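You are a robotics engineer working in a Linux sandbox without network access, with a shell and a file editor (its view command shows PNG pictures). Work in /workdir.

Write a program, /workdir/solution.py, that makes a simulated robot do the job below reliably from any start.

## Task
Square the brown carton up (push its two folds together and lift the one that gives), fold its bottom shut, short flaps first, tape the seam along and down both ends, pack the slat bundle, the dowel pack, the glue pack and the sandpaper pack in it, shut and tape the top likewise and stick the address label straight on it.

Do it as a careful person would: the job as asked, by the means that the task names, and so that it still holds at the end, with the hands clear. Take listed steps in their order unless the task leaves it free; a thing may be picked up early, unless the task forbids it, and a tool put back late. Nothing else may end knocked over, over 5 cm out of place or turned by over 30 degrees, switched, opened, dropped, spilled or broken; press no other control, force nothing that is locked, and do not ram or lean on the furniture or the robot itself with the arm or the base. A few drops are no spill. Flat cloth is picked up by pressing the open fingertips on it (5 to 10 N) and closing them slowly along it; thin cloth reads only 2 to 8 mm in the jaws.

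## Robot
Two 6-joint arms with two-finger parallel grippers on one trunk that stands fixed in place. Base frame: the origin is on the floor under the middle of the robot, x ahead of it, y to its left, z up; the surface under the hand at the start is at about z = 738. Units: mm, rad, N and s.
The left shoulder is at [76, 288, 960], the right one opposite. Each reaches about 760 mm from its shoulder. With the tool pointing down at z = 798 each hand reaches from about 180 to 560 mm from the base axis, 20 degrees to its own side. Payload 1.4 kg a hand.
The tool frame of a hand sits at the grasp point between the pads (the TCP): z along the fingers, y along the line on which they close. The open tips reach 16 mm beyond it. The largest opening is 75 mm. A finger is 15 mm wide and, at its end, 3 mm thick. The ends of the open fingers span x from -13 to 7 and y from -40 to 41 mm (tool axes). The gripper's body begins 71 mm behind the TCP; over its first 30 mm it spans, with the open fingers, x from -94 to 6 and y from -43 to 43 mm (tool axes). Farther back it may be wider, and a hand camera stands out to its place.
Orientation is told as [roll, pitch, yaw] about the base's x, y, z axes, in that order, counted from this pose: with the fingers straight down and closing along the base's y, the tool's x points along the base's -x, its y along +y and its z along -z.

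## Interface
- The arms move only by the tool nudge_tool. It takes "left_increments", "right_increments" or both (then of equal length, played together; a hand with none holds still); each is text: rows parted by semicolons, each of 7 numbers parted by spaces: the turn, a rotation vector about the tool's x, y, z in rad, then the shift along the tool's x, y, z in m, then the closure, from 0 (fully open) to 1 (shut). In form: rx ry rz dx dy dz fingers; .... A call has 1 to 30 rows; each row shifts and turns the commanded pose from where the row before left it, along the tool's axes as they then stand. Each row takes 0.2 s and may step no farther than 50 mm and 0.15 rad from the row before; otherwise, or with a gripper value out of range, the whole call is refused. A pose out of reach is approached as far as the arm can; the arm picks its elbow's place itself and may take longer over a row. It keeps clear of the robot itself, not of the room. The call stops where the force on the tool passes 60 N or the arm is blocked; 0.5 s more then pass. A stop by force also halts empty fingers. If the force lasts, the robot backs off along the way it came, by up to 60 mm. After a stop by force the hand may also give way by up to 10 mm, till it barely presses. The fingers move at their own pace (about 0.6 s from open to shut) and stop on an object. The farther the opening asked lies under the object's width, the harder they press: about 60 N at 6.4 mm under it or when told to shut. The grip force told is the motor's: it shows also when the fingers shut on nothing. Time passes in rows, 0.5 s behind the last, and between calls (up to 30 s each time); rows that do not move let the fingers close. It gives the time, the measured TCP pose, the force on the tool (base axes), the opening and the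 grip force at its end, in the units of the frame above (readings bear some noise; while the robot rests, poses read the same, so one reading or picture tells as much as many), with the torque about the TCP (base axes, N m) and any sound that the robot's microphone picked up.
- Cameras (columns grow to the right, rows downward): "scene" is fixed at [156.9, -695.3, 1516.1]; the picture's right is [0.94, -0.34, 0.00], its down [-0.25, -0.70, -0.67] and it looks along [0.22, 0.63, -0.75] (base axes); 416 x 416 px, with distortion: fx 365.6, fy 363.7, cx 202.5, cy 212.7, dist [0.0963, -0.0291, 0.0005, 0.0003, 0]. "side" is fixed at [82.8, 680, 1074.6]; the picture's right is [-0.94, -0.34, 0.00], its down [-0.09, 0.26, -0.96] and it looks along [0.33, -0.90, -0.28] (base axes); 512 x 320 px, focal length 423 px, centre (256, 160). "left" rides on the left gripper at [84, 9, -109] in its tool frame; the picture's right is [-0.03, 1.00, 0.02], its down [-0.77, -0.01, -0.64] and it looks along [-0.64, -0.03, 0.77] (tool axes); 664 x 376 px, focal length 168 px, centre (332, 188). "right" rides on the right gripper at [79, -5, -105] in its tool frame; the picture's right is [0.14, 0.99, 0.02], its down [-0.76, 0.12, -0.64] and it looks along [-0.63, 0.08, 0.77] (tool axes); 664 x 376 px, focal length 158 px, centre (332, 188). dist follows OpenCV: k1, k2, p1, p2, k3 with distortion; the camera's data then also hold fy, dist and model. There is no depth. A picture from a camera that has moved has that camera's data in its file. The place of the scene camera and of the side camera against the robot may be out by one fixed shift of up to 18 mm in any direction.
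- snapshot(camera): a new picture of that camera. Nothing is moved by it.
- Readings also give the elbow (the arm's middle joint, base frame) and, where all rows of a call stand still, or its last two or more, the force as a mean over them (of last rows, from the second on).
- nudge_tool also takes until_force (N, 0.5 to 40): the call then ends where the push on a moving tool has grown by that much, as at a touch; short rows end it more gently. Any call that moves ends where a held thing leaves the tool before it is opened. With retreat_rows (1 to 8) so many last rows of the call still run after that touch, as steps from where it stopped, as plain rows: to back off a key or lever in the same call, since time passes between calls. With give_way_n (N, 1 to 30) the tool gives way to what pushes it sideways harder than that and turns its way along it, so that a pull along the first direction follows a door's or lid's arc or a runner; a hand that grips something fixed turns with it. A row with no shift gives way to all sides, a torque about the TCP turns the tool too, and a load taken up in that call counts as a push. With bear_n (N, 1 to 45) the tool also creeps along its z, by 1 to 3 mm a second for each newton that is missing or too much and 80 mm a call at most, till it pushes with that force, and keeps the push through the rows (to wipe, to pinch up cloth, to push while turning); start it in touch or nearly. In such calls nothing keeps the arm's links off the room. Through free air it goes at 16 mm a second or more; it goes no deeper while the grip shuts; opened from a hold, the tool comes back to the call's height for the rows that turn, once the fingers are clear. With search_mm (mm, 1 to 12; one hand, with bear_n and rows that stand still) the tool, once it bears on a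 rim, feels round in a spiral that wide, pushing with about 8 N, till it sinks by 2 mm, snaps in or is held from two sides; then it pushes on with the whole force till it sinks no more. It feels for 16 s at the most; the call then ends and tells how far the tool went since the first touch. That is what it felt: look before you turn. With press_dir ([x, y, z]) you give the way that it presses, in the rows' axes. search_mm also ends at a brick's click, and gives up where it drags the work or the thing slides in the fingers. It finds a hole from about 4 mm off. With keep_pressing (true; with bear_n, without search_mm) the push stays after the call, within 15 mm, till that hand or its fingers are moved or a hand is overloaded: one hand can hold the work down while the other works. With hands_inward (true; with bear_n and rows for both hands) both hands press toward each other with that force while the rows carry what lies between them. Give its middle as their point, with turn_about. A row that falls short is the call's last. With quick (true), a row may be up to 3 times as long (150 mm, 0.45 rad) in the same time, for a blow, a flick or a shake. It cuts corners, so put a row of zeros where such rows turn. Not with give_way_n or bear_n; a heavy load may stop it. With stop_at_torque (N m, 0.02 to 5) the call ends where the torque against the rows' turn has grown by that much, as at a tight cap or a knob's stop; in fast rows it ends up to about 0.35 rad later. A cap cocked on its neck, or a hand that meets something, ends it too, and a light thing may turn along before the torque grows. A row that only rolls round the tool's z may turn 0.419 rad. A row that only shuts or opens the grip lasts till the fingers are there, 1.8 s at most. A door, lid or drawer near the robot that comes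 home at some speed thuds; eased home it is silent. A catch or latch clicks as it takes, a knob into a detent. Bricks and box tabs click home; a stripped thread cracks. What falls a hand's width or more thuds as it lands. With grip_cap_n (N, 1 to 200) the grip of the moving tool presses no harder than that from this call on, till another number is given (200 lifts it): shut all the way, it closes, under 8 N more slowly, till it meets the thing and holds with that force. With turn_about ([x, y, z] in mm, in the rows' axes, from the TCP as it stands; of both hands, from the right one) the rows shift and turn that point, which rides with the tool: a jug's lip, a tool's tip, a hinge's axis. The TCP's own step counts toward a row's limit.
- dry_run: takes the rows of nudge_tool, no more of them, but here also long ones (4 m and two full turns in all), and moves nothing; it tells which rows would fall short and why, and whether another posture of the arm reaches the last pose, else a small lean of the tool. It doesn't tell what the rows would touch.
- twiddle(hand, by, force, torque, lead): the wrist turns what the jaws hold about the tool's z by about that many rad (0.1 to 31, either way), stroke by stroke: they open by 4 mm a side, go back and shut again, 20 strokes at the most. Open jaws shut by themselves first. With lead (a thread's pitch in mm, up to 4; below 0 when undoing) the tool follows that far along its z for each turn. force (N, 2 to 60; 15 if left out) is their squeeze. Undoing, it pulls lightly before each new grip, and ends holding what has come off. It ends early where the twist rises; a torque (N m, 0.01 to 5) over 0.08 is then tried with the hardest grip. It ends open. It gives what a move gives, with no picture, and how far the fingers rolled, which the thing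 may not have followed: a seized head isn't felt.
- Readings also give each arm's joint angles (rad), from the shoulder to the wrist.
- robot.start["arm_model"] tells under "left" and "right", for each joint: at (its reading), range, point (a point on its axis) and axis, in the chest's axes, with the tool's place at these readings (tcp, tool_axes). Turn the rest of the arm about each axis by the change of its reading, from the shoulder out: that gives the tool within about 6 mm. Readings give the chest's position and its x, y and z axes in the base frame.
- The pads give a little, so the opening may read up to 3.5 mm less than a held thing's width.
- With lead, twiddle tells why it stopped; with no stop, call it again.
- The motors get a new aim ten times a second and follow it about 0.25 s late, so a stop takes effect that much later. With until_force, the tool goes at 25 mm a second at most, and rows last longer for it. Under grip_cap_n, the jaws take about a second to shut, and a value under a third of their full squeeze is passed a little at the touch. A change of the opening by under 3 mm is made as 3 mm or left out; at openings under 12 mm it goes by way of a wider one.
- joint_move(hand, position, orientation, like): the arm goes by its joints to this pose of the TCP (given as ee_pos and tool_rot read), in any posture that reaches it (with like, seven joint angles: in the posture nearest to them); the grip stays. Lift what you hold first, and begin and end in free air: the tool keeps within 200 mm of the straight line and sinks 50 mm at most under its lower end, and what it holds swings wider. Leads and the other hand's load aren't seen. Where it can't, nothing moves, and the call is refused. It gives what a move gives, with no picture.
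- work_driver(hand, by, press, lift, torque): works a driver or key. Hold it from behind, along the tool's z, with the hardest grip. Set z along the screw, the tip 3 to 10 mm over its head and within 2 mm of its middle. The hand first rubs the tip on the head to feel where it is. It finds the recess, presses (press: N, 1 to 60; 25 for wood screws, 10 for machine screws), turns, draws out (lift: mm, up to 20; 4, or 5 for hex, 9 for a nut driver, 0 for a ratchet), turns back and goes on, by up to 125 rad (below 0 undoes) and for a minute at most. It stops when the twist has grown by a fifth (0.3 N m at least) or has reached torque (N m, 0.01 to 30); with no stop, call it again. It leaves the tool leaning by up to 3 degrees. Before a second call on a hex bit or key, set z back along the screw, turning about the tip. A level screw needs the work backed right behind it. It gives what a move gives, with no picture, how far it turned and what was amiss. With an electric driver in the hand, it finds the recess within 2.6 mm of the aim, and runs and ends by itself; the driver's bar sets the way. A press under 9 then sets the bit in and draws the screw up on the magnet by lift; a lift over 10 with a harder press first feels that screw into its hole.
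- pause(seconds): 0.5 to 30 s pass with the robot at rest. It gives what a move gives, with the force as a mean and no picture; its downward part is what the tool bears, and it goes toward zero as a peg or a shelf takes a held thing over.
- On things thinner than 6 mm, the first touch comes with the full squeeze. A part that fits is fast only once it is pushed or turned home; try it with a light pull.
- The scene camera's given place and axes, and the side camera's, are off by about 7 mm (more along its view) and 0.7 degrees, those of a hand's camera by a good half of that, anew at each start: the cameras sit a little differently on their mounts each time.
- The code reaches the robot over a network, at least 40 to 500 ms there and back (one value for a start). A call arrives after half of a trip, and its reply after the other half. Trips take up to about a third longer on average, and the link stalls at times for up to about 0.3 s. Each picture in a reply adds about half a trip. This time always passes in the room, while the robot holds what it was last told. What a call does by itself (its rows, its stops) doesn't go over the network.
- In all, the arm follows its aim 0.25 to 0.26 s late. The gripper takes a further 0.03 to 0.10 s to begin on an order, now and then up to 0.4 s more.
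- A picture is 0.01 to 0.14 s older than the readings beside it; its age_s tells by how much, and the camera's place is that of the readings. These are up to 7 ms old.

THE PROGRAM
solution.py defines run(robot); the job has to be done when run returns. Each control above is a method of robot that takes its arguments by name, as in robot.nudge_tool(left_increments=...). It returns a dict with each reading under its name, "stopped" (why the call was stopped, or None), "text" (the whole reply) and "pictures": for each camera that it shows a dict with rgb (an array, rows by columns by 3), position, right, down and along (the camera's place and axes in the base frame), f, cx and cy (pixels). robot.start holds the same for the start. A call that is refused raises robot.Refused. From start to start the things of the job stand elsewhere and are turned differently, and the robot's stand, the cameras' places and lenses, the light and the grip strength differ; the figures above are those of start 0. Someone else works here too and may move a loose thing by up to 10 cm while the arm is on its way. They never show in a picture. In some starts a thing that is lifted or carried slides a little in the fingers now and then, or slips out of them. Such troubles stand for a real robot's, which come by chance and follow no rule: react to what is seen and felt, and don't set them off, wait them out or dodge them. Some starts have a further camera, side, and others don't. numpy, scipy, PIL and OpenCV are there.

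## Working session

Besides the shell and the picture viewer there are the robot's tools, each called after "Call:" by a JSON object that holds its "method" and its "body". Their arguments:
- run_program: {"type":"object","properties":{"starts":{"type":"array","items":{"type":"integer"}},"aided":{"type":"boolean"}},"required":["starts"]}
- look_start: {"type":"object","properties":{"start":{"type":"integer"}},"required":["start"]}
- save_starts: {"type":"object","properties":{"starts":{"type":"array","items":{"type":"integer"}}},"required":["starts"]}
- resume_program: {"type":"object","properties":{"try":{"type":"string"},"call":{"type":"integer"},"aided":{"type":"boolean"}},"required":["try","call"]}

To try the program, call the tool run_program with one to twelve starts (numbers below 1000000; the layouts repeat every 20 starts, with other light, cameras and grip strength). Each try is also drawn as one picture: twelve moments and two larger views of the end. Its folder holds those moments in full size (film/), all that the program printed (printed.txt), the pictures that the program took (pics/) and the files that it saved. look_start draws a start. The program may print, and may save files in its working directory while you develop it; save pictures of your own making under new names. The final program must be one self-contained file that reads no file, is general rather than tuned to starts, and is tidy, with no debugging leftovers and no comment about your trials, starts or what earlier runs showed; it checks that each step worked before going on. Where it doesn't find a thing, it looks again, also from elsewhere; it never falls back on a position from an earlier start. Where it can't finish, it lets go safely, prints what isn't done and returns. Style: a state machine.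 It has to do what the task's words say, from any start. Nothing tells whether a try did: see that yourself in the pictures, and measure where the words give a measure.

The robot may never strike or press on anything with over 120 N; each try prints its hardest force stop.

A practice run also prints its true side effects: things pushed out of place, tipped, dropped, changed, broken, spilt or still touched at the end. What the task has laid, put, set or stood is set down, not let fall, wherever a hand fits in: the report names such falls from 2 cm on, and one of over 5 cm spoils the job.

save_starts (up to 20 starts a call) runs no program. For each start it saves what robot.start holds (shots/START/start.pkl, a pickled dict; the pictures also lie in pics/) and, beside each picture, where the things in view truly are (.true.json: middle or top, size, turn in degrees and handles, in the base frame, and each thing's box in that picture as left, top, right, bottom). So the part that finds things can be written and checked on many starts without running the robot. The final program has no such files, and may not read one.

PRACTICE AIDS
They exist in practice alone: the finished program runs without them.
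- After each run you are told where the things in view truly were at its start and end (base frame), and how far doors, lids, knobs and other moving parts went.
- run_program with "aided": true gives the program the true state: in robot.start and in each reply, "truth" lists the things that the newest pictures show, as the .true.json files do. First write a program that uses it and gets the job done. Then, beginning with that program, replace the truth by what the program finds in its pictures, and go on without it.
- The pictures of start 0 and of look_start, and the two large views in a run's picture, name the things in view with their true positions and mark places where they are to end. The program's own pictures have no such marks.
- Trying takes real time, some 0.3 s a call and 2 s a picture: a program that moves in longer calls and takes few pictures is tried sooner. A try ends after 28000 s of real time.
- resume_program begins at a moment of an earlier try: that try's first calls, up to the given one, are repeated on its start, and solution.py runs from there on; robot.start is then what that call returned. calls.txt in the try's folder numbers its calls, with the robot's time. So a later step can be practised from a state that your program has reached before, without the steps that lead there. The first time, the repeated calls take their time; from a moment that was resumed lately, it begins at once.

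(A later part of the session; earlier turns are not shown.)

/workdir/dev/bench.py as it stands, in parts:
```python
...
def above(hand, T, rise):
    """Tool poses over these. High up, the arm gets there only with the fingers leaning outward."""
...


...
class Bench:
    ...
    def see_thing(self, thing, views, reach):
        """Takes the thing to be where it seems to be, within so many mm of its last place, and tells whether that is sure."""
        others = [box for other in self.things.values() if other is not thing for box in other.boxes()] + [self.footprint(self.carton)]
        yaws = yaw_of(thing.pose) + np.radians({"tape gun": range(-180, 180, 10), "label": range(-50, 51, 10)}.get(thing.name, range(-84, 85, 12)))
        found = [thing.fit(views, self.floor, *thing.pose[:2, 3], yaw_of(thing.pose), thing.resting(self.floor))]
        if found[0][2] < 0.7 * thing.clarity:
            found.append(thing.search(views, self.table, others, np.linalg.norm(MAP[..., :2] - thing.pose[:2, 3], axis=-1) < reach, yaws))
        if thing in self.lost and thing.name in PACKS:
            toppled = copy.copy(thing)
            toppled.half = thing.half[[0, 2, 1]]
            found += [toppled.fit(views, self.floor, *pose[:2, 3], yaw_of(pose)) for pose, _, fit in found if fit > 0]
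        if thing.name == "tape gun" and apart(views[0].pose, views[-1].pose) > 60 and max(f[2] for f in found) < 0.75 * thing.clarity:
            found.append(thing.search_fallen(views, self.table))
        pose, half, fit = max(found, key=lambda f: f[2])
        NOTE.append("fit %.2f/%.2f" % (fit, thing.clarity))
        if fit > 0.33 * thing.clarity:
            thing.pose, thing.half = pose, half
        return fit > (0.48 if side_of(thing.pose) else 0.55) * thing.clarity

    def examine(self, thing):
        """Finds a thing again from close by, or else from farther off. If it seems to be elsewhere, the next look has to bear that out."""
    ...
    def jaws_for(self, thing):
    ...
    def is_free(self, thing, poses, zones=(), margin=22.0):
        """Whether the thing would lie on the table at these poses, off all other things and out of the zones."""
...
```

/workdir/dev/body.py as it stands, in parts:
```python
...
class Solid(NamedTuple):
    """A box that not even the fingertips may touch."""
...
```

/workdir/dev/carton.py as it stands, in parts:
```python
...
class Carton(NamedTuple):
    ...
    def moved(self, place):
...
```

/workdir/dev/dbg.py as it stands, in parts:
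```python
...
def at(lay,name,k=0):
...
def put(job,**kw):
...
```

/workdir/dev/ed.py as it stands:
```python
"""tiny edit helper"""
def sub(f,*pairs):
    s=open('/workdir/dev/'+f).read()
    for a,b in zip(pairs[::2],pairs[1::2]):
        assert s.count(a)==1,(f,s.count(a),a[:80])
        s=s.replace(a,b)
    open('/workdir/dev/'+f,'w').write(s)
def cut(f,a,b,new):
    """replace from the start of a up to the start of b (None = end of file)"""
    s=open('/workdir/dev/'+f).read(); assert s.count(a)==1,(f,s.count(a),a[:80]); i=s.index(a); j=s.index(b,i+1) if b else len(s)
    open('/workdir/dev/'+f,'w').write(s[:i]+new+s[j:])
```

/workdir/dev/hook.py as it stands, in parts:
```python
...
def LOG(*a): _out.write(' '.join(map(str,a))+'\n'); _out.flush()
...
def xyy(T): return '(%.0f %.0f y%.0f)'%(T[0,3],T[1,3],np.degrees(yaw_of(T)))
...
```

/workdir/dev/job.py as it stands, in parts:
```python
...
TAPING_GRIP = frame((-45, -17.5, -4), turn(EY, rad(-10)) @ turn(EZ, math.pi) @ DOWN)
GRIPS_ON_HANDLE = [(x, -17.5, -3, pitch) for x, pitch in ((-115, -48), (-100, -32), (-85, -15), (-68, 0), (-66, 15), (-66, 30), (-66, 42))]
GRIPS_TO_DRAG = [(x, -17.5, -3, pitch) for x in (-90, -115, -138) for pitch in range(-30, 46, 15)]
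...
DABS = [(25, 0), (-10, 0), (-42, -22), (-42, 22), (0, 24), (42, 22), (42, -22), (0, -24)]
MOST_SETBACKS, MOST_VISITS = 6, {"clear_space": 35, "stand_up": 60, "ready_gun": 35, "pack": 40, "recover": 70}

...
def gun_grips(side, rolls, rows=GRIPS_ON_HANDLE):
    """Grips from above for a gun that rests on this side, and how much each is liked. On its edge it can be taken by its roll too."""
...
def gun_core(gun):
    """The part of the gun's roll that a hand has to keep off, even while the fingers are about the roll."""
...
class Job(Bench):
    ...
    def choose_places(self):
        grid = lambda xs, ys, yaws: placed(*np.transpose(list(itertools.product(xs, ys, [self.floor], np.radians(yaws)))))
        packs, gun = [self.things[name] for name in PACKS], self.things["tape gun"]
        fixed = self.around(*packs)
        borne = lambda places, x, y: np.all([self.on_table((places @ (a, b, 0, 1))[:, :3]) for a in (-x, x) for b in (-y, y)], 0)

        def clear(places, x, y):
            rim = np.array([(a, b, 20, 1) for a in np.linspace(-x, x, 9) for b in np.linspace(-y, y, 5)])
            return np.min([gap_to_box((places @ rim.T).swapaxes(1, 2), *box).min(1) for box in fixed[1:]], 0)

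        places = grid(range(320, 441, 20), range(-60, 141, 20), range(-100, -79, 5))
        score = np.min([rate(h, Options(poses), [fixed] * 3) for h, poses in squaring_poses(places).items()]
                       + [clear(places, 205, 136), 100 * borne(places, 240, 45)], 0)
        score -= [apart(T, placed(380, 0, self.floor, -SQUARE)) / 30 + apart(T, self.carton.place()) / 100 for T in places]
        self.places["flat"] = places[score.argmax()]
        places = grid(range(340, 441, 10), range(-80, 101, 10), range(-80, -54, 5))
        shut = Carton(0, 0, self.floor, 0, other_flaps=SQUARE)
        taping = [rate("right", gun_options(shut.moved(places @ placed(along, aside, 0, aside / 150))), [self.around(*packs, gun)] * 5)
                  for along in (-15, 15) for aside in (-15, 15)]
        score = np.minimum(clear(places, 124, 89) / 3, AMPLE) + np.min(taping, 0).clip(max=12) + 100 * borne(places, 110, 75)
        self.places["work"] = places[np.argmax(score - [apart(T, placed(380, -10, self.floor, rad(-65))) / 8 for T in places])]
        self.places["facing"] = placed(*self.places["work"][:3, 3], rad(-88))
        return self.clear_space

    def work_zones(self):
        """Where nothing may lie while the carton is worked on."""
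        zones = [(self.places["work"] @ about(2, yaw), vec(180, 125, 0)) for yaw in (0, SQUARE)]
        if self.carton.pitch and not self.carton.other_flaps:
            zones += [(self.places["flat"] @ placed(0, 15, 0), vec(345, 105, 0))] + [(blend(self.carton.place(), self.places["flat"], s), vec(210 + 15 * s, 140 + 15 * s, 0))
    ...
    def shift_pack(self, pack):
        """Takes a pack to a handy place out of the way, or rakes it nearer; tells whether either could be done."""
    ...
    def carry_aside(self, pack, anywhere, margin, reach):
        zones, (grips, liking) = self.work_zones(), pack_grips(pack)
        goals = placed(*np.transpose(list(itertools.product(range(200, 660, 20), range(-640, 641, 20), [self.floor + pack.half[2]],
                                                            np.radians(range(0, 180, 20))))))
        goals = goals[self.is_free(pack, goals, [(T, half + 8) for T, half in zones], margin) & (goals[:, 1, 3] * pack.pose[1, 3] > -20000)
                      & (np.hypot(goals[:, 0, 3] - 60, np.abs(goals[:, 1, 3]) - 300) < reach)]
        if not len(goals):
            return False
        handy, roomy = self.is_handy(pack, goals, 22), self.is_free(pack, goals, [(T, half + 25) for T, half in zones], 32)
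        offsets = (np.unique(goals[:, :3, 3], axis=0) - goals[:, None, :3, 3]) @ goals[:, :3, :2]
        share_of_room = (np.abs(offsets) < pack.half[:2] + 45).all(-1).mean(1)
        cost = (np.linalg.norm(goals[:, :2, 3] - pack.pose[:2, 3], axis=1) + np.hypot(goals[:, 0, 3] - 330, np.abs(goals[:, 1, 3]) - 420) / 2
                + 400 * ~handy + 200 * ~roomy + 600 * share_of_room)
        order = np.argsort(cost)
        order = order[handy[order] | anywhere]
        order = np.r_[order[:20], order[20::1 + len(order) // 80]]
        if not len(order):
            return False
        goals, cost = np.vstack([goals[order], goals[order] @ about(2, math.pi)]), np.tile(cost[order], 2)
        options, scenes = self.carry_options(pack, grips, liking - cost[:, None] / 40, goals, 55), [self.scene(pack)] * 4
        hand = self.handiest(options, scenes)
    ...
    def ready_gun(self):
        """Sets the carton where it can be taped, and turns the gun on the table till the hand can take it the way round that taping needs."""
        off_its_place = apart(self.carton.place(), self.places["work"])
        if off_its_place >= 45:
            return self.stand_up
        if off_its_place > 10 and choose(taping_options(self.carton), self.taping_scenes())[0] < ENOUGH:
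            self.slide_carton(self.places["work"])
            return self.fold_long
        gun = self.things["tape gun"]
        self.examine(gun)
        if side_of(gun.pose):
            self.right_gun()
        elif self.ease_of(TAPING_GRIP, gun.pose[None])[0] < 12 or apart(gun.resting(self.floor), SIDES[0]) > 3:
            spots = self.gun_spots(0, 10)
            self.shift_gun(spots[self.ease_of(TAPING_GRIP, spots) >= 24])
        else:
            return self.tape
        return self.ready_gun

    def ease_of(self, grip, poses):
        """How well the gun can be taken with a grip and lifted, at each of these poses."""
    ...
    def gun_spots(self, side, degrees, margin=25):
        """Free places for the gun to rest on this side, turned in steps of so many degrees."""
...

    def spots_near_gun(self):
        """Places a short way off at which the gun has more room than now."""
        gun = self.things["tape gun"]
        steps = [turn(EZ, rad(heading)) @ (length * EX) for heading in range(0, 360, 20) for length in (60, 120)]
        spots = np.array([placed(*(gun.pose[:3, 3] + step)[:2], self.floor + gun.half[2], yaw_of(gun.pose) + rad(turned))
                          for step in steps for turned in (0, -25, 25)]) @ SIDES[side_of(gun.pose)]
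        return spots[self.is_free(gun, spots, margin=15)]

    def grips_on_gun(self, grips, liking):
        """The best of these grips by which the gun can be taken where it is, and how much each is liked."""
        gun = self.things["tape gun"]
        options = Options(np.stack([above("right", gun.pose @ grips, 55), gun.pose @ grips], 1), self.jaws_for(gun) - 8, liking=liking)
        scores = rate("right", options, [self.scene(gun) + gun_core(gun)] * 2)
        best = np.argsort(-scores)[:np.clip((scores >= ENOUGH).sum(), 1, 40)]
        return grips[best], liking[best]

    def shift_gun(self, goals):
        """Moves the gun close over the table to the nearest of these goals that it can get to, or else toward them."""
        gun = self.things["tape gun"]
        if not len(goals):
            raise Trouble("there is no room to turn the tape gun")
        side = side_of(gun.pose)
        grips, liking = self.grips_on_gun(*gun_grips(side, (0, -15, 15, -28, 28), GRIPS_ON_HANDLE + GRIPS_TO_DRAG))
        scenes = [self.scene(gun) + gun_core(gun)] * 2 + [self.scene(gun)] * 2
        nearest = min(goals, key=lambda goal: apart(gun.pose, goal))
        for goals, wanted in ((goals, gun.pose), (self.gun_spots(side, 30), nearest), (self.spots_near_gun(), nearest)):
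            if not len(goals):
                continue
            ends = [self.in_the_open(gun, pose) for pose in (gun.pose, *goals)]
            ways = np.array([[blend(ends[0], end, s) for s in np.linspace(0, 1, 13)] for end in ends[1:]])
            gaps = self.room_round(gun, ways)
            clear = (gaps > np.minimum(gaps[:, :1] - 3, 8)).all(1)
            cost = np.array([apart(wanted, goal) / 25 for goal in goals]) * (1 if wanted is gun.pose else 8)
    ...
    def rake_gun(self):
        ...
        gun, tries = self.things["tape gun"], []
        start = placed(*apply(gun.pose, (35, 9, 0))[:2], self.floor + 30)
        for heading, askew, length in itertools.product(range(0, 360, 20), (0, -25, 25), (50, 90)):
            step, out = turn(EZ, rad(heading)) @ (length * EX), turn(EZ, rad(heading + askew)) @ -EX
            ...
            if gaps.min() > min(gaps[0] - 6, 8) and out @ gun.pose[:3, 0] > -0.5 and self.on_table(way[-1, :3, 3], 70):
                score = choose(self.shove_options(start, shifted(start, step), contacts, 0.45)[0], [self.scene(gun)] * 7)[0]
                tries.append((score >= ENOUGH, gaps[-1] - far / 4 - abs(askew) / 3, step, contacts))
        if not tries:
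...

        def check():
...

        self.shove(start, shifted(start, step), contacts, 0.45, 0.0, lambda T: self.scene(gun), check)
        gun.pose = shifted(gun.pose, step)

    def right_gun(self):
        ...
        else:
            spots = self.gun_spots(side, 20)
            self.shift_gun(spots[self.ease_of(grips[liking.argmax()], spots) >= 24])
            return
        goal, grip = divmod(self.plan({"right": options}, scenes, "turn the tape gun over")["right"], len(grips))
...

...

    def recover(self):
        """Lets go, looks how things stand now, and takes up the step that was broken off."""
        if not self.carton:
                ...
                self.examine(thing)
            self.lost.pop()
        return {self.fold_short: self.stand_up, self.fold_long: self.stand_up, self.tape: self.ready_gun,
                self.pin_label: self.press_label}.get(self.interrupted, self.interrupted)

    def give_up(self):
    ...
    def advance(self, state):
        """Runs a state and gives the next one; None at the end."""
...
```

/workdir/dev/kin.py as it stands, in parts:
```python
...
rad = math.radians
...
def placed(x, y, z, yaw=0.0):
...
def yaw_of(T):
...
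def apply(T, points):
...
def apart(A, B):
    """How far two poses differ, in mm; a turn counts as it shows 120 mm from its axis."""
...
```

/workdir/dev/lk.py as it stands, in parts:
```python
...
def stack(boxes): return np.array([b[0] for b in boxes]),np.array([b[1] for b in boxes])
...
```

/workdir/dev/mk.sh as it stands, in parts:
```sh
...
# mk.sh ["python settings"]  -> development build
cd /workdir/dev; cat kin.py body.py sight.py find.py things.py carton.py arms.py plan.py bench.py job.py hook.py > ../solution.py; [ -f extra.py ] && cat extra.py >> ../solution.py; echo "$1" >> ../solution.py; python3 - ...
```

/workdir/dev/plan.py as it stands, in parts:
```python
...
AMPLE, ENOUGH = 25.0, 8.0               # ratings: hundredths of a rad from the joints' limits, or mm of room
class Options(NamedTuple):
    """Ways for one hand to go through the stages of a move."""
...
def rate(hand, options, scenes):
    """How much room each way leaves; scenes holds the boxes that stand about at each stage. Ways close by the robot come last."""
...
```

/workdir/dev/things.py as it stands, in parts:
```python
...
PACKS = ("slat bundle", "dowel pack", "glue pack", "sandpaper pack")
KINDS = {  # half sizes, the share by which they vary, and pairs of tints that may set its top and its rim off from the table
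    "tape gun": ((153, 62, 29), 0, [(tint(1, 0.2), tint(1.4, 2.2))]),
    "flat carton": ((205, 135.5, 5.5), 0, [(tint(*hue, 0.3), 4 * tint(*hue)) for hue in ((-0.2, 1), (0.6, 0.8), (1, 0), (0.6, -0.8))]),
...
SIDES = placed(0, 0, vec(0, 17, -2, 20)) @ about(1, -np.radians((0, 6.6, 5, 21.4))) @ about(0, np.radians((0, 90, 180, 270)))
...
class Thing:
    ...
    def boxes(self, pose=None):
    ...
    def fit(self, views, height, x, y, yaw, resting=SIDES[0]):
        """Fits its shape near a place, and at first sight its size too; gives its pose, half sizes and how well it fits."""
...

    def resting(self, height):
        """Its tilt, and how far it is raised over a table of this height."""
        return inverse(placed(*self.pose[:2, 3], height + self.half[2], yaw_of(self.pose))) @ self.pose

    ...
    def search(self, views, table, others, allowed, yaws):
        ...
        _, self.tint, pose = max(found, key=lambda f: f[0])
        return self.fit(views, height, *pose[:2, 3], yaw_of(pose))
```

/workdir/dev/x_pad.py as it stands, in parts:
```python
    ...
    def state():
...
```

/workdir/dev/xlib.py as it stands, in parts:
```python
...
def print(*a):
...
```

```bash
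cd /workdir/dev && grep -n -A4 "^class Solid" body.py; sed -n '/^def gap_to_box(/,/^def [a-z]/p' body.py; python3 - <<'E'
from ed import *
# gun: tight grips, narrower spots, rake keeps the fingers off the roll
cut('job.py','    def grips_on_gun(','    def shift_gun(','''    def grips_on_gun(self, grips, liking):
        """The best of these grips by which the gun can be taken where it is, how much each is liked, and what the hand keeps off then.
        Where the gun is hemmed in, the hand may use up the margin round the other things."""
        gun = self.things["tape gun"]
        options = Options(np.stack([above("right", gun.pose @ grips, 55), gun.pose @ grips], 1), self.jaws_for(gun) - 8, liking=liking)
        for slack in (0, 3, 6, 8):
            scene = [Solid(box[0], box[1] - slack) if isinstance(box, Solid) else box for box in self.scene(gun)] + gun_core(gun)
            scores = rate("right", options, [scene] * 2)
            if scores.max() >= ENOUGH:
                break
        LOG("     slack", slack, (scores >= ENOUGH).sum())
        best = np.argsort(-scores)[:np.clip((scores >= ENOUGH).sum(), 1, 40)]
        return grips[best], liking[best], scene

''')
sub('job.py','''        grips, liking = self.grips_on_gun(*gun_grips(side, (0, -15, 15, -28, 28), GRIPS_ON_HANDLE + GRIPS_TO_DRAG))
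        scenes = [self.scene(gun) + gun_core(gun)] * 2 + [self.scene(gun)] * 2
''','''        grips, liking, scene = self.grips_on_gun(*gun_grips(side, (0, -15, 15, -28, 28, -38, 38), GRIPS_ON_HANDLE + GRIPS_TO_DRAG))
        scenes = [scene] * 2 + [self.scene(gun)] * 2
''')
sub('job.py','''            spots = self.gun_spots(0, 10)
            self.shift_gun(spots[self.ease_of(TAPING_GRIP, spots) >= 24])
''','''            self.shift_gun(self.easy_spots(0, 10, TAPING_GRIP))
''')
sub('job.py','''            spots = self.gun_spots(side, 20)
            self.shift_gun(spots[self.ease_of(grips[liking.argmax()], spots) >= 24])
''','''            self.shift_gun(self.easy_spots(side, 20, grips[liking.argmax()]))
''')
sub('job.py','''    def spots_near_gun(self):
''','''    def easy_spots(self, side, degrees, grip):
        """Those of the free places at which the gun is easily taken with this grip; tighter ones if there are none."""
        for margin, ease in ((25, 24), (10, 24), (10, 16), (2, 14)):
            spots = self.gun_spots(side, degrees, margin)
            spots = spots[self.ease_of(grip, spots) >= ease] if len(spots) else spots
            if len(spots):
                break
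        return spots

    def spots_near_gun(self):
''')
sub('job.py','''        start = placed(*apply(gun.pose, (35, 9, 0))[:2], self.floor + 30)
''','''        start, scene = placed(*apply(gun.pose, (35, 9, 0))[:2], self.floor + 30), self.scene(gun) + gun_core(gun)
''','contacts, 0.45)[0], [self.scene(gun)] * 7)[0]','contacts, 0.45)[0], [scene] * 7)[0]','0.45, 0.0, lambda T: self.scene(gun), check)','0.45, 0.0, lambda T: scene, check)')
# packs keep off the gun's place
sub('job.py','''        self.places["facing"] = placed(*self.places["work"][:3, 3], rad(-88))
        return self.clear_space

''','''        self.places["facing"] = placed(*self.places["work"][:3, 3], rad(-88))
        cleared = copy.copy(self)
        cleared.things = {name: thing for name, thing in self.things.items() if name not in PACKS}
        cleared.carton = shut.moved(self.places["work"])
        self.places["gun"] = min(cleared.easy_spots(0, 10, TAPING_GRIP), key=lambda T: apart(T, gun.pose), default=gun.pose)
        return self.clear_space
''')
sub('job.py','''        offsets = (np.unique(goals''','''        spares_gun = self.is_free(pack, goals, [(T, half + 45) for T, half in self.things["tape gun"].boxes(self.places["gun"])], margin)
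        offsets = (np.unique(goals''','+ 400 * ~handy + 200 * ~roomy +','+ 400 * ~handy + 350 * ~spares_gun + 200 * ~roomy +')
# slat: fits from along its length
sub('bench.py','''        found = [thing.fit(views, self.floor, *thing.pose[:2, 3], yaw_of(thing.pose), thing.resting(self.floor))]
''','''        found = [thing.fit_whole(views, self.floor, thing.pose, thing.resting(self.floor))]
''')
sub('things.py','''        return self.fit(views, height, *pose[:2, 3], yaw_of(pose))''','''        return self.fit_whole(views, height, pose)''','''    def resting(self, height):
''','''    def fit_whole(self, views, height, pose, resting=SIDES[0]):
        """Fits it near a pose. The slats are tried to either side as well, since the edge of their band looks like an end."""
        fits = [self.fit(views, height, *apply(pose, (along, 0, 0))[:2], yaw_of(pose), resting)
                for along in ((0, -60, 60) if self.name == "slat bundle" else (0,))]
        return max(fits, key=lambda found: found[2] * (1.2 if found is fits[0] else 1))

    def resting(self, height):
''')
# recover: look at the packs round the hands
sub('job.py','''            self.lost.pop()
        return {''','''            self.lost.pop()
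        if len(self.mishaps) >= (1 if self.interrupted in (self.lay_out, self.square) else 2):
            self.clear_round(self.mishaps[-1].values())
        return {''','''    def recover(self):
''','''    def clear_round(self, poses):
        """Looks for the packs that lie near these tool poses, and takes away those that have got into the way."""
        for pack in (self.things[name] for name in PACKS):
            if pack not in self.packed and min(np.linalg.norm((T - pack.pose)[:3, 3]) for T in poses) < 300:
                with contextlib.suppress(Trouble):
                    self.examine(pack)
                if not self.is_free(pack, pack.pose, self.work_zones(), -30):
                    self.shift_pack(pack)

    def recover(self):
''')
E
grep -n -B2 -A3 "def work_zones" job.py | head; ./mk.sh "TROUBLES=30" > /dev/null; cat > z3.py <<'E'
from dbg import *
def go(job):
    gun=job.things['tape gun']; gun.home=gun.pose; state=job.ready_gun; job.visits.clear(); S.leaning=lambda h,T,*a,**k:T
    while state==job.ready_gun and job.visits['ready_gun']<6: state=job.advance(state); print(' ->',xyy(gun.pose),state.__name__)
for pose in ((649,-271,104),(665,-249,95)):
    job=at(9,'tape'); put(job,dowel=(625,-21,127),gun=pose); go(job)
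E
python3 z3.py 2>&1 | cut -c1-200
```

```text
18:class Solid(NamedTuple):
19-    """A box that not even the fingertips may touch."""
20-    pose: np.ndarray
21-    half: np.ndarray
22-
def gap_to_box(balls, pose, half):
    """Distance of each ball from a box; below 0 inside it."""
    d = np.abs(pose[:3, :3].T @ (balls[..., :3] - pose[:3, 3]).reshape(-1, 3).T) - half[:, None]
    return (np.sqrt((np.maximum(d, 0) ** 2).sum(0)) + np.minimum(d.max(0), 0)).reshape(balls.shape[:-1]) - balls[..., 3]


def gap_to_boxes(balls, boxes, plenty=80.0):
149-        self.places["gun"] = min(cleared.easy_spots(0, 10, TAPING_GRIP), key=lambda T: apart(T, gun.pose), default=gun.pose)
150-        return self.clear_space
151:    def work_zones(self):
152-        """Where nothing may lie while the carton is worked on."""
153-        zones = [(self.places["work"] @ about(2, yaw), vec(180, 125, 0)) for yaw in (0, SQUARE)]
154-        if self.carton.pitch and not self.carton.other_flaps:
     slack 8 2
   2 plan move the tape gun 42 r az-39 tilt42 cam[0 9 -5]
 -> (440 -340 y94) ready_gun
 -> (440 -340 y94) tape
     slack 6 1
   3 plan move the tape gun 128 r az-46 tilt40 cam[2 9 -4]
 -> (360 -300 y165) ready_gun
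 -> (360 -300 y165) tape
```

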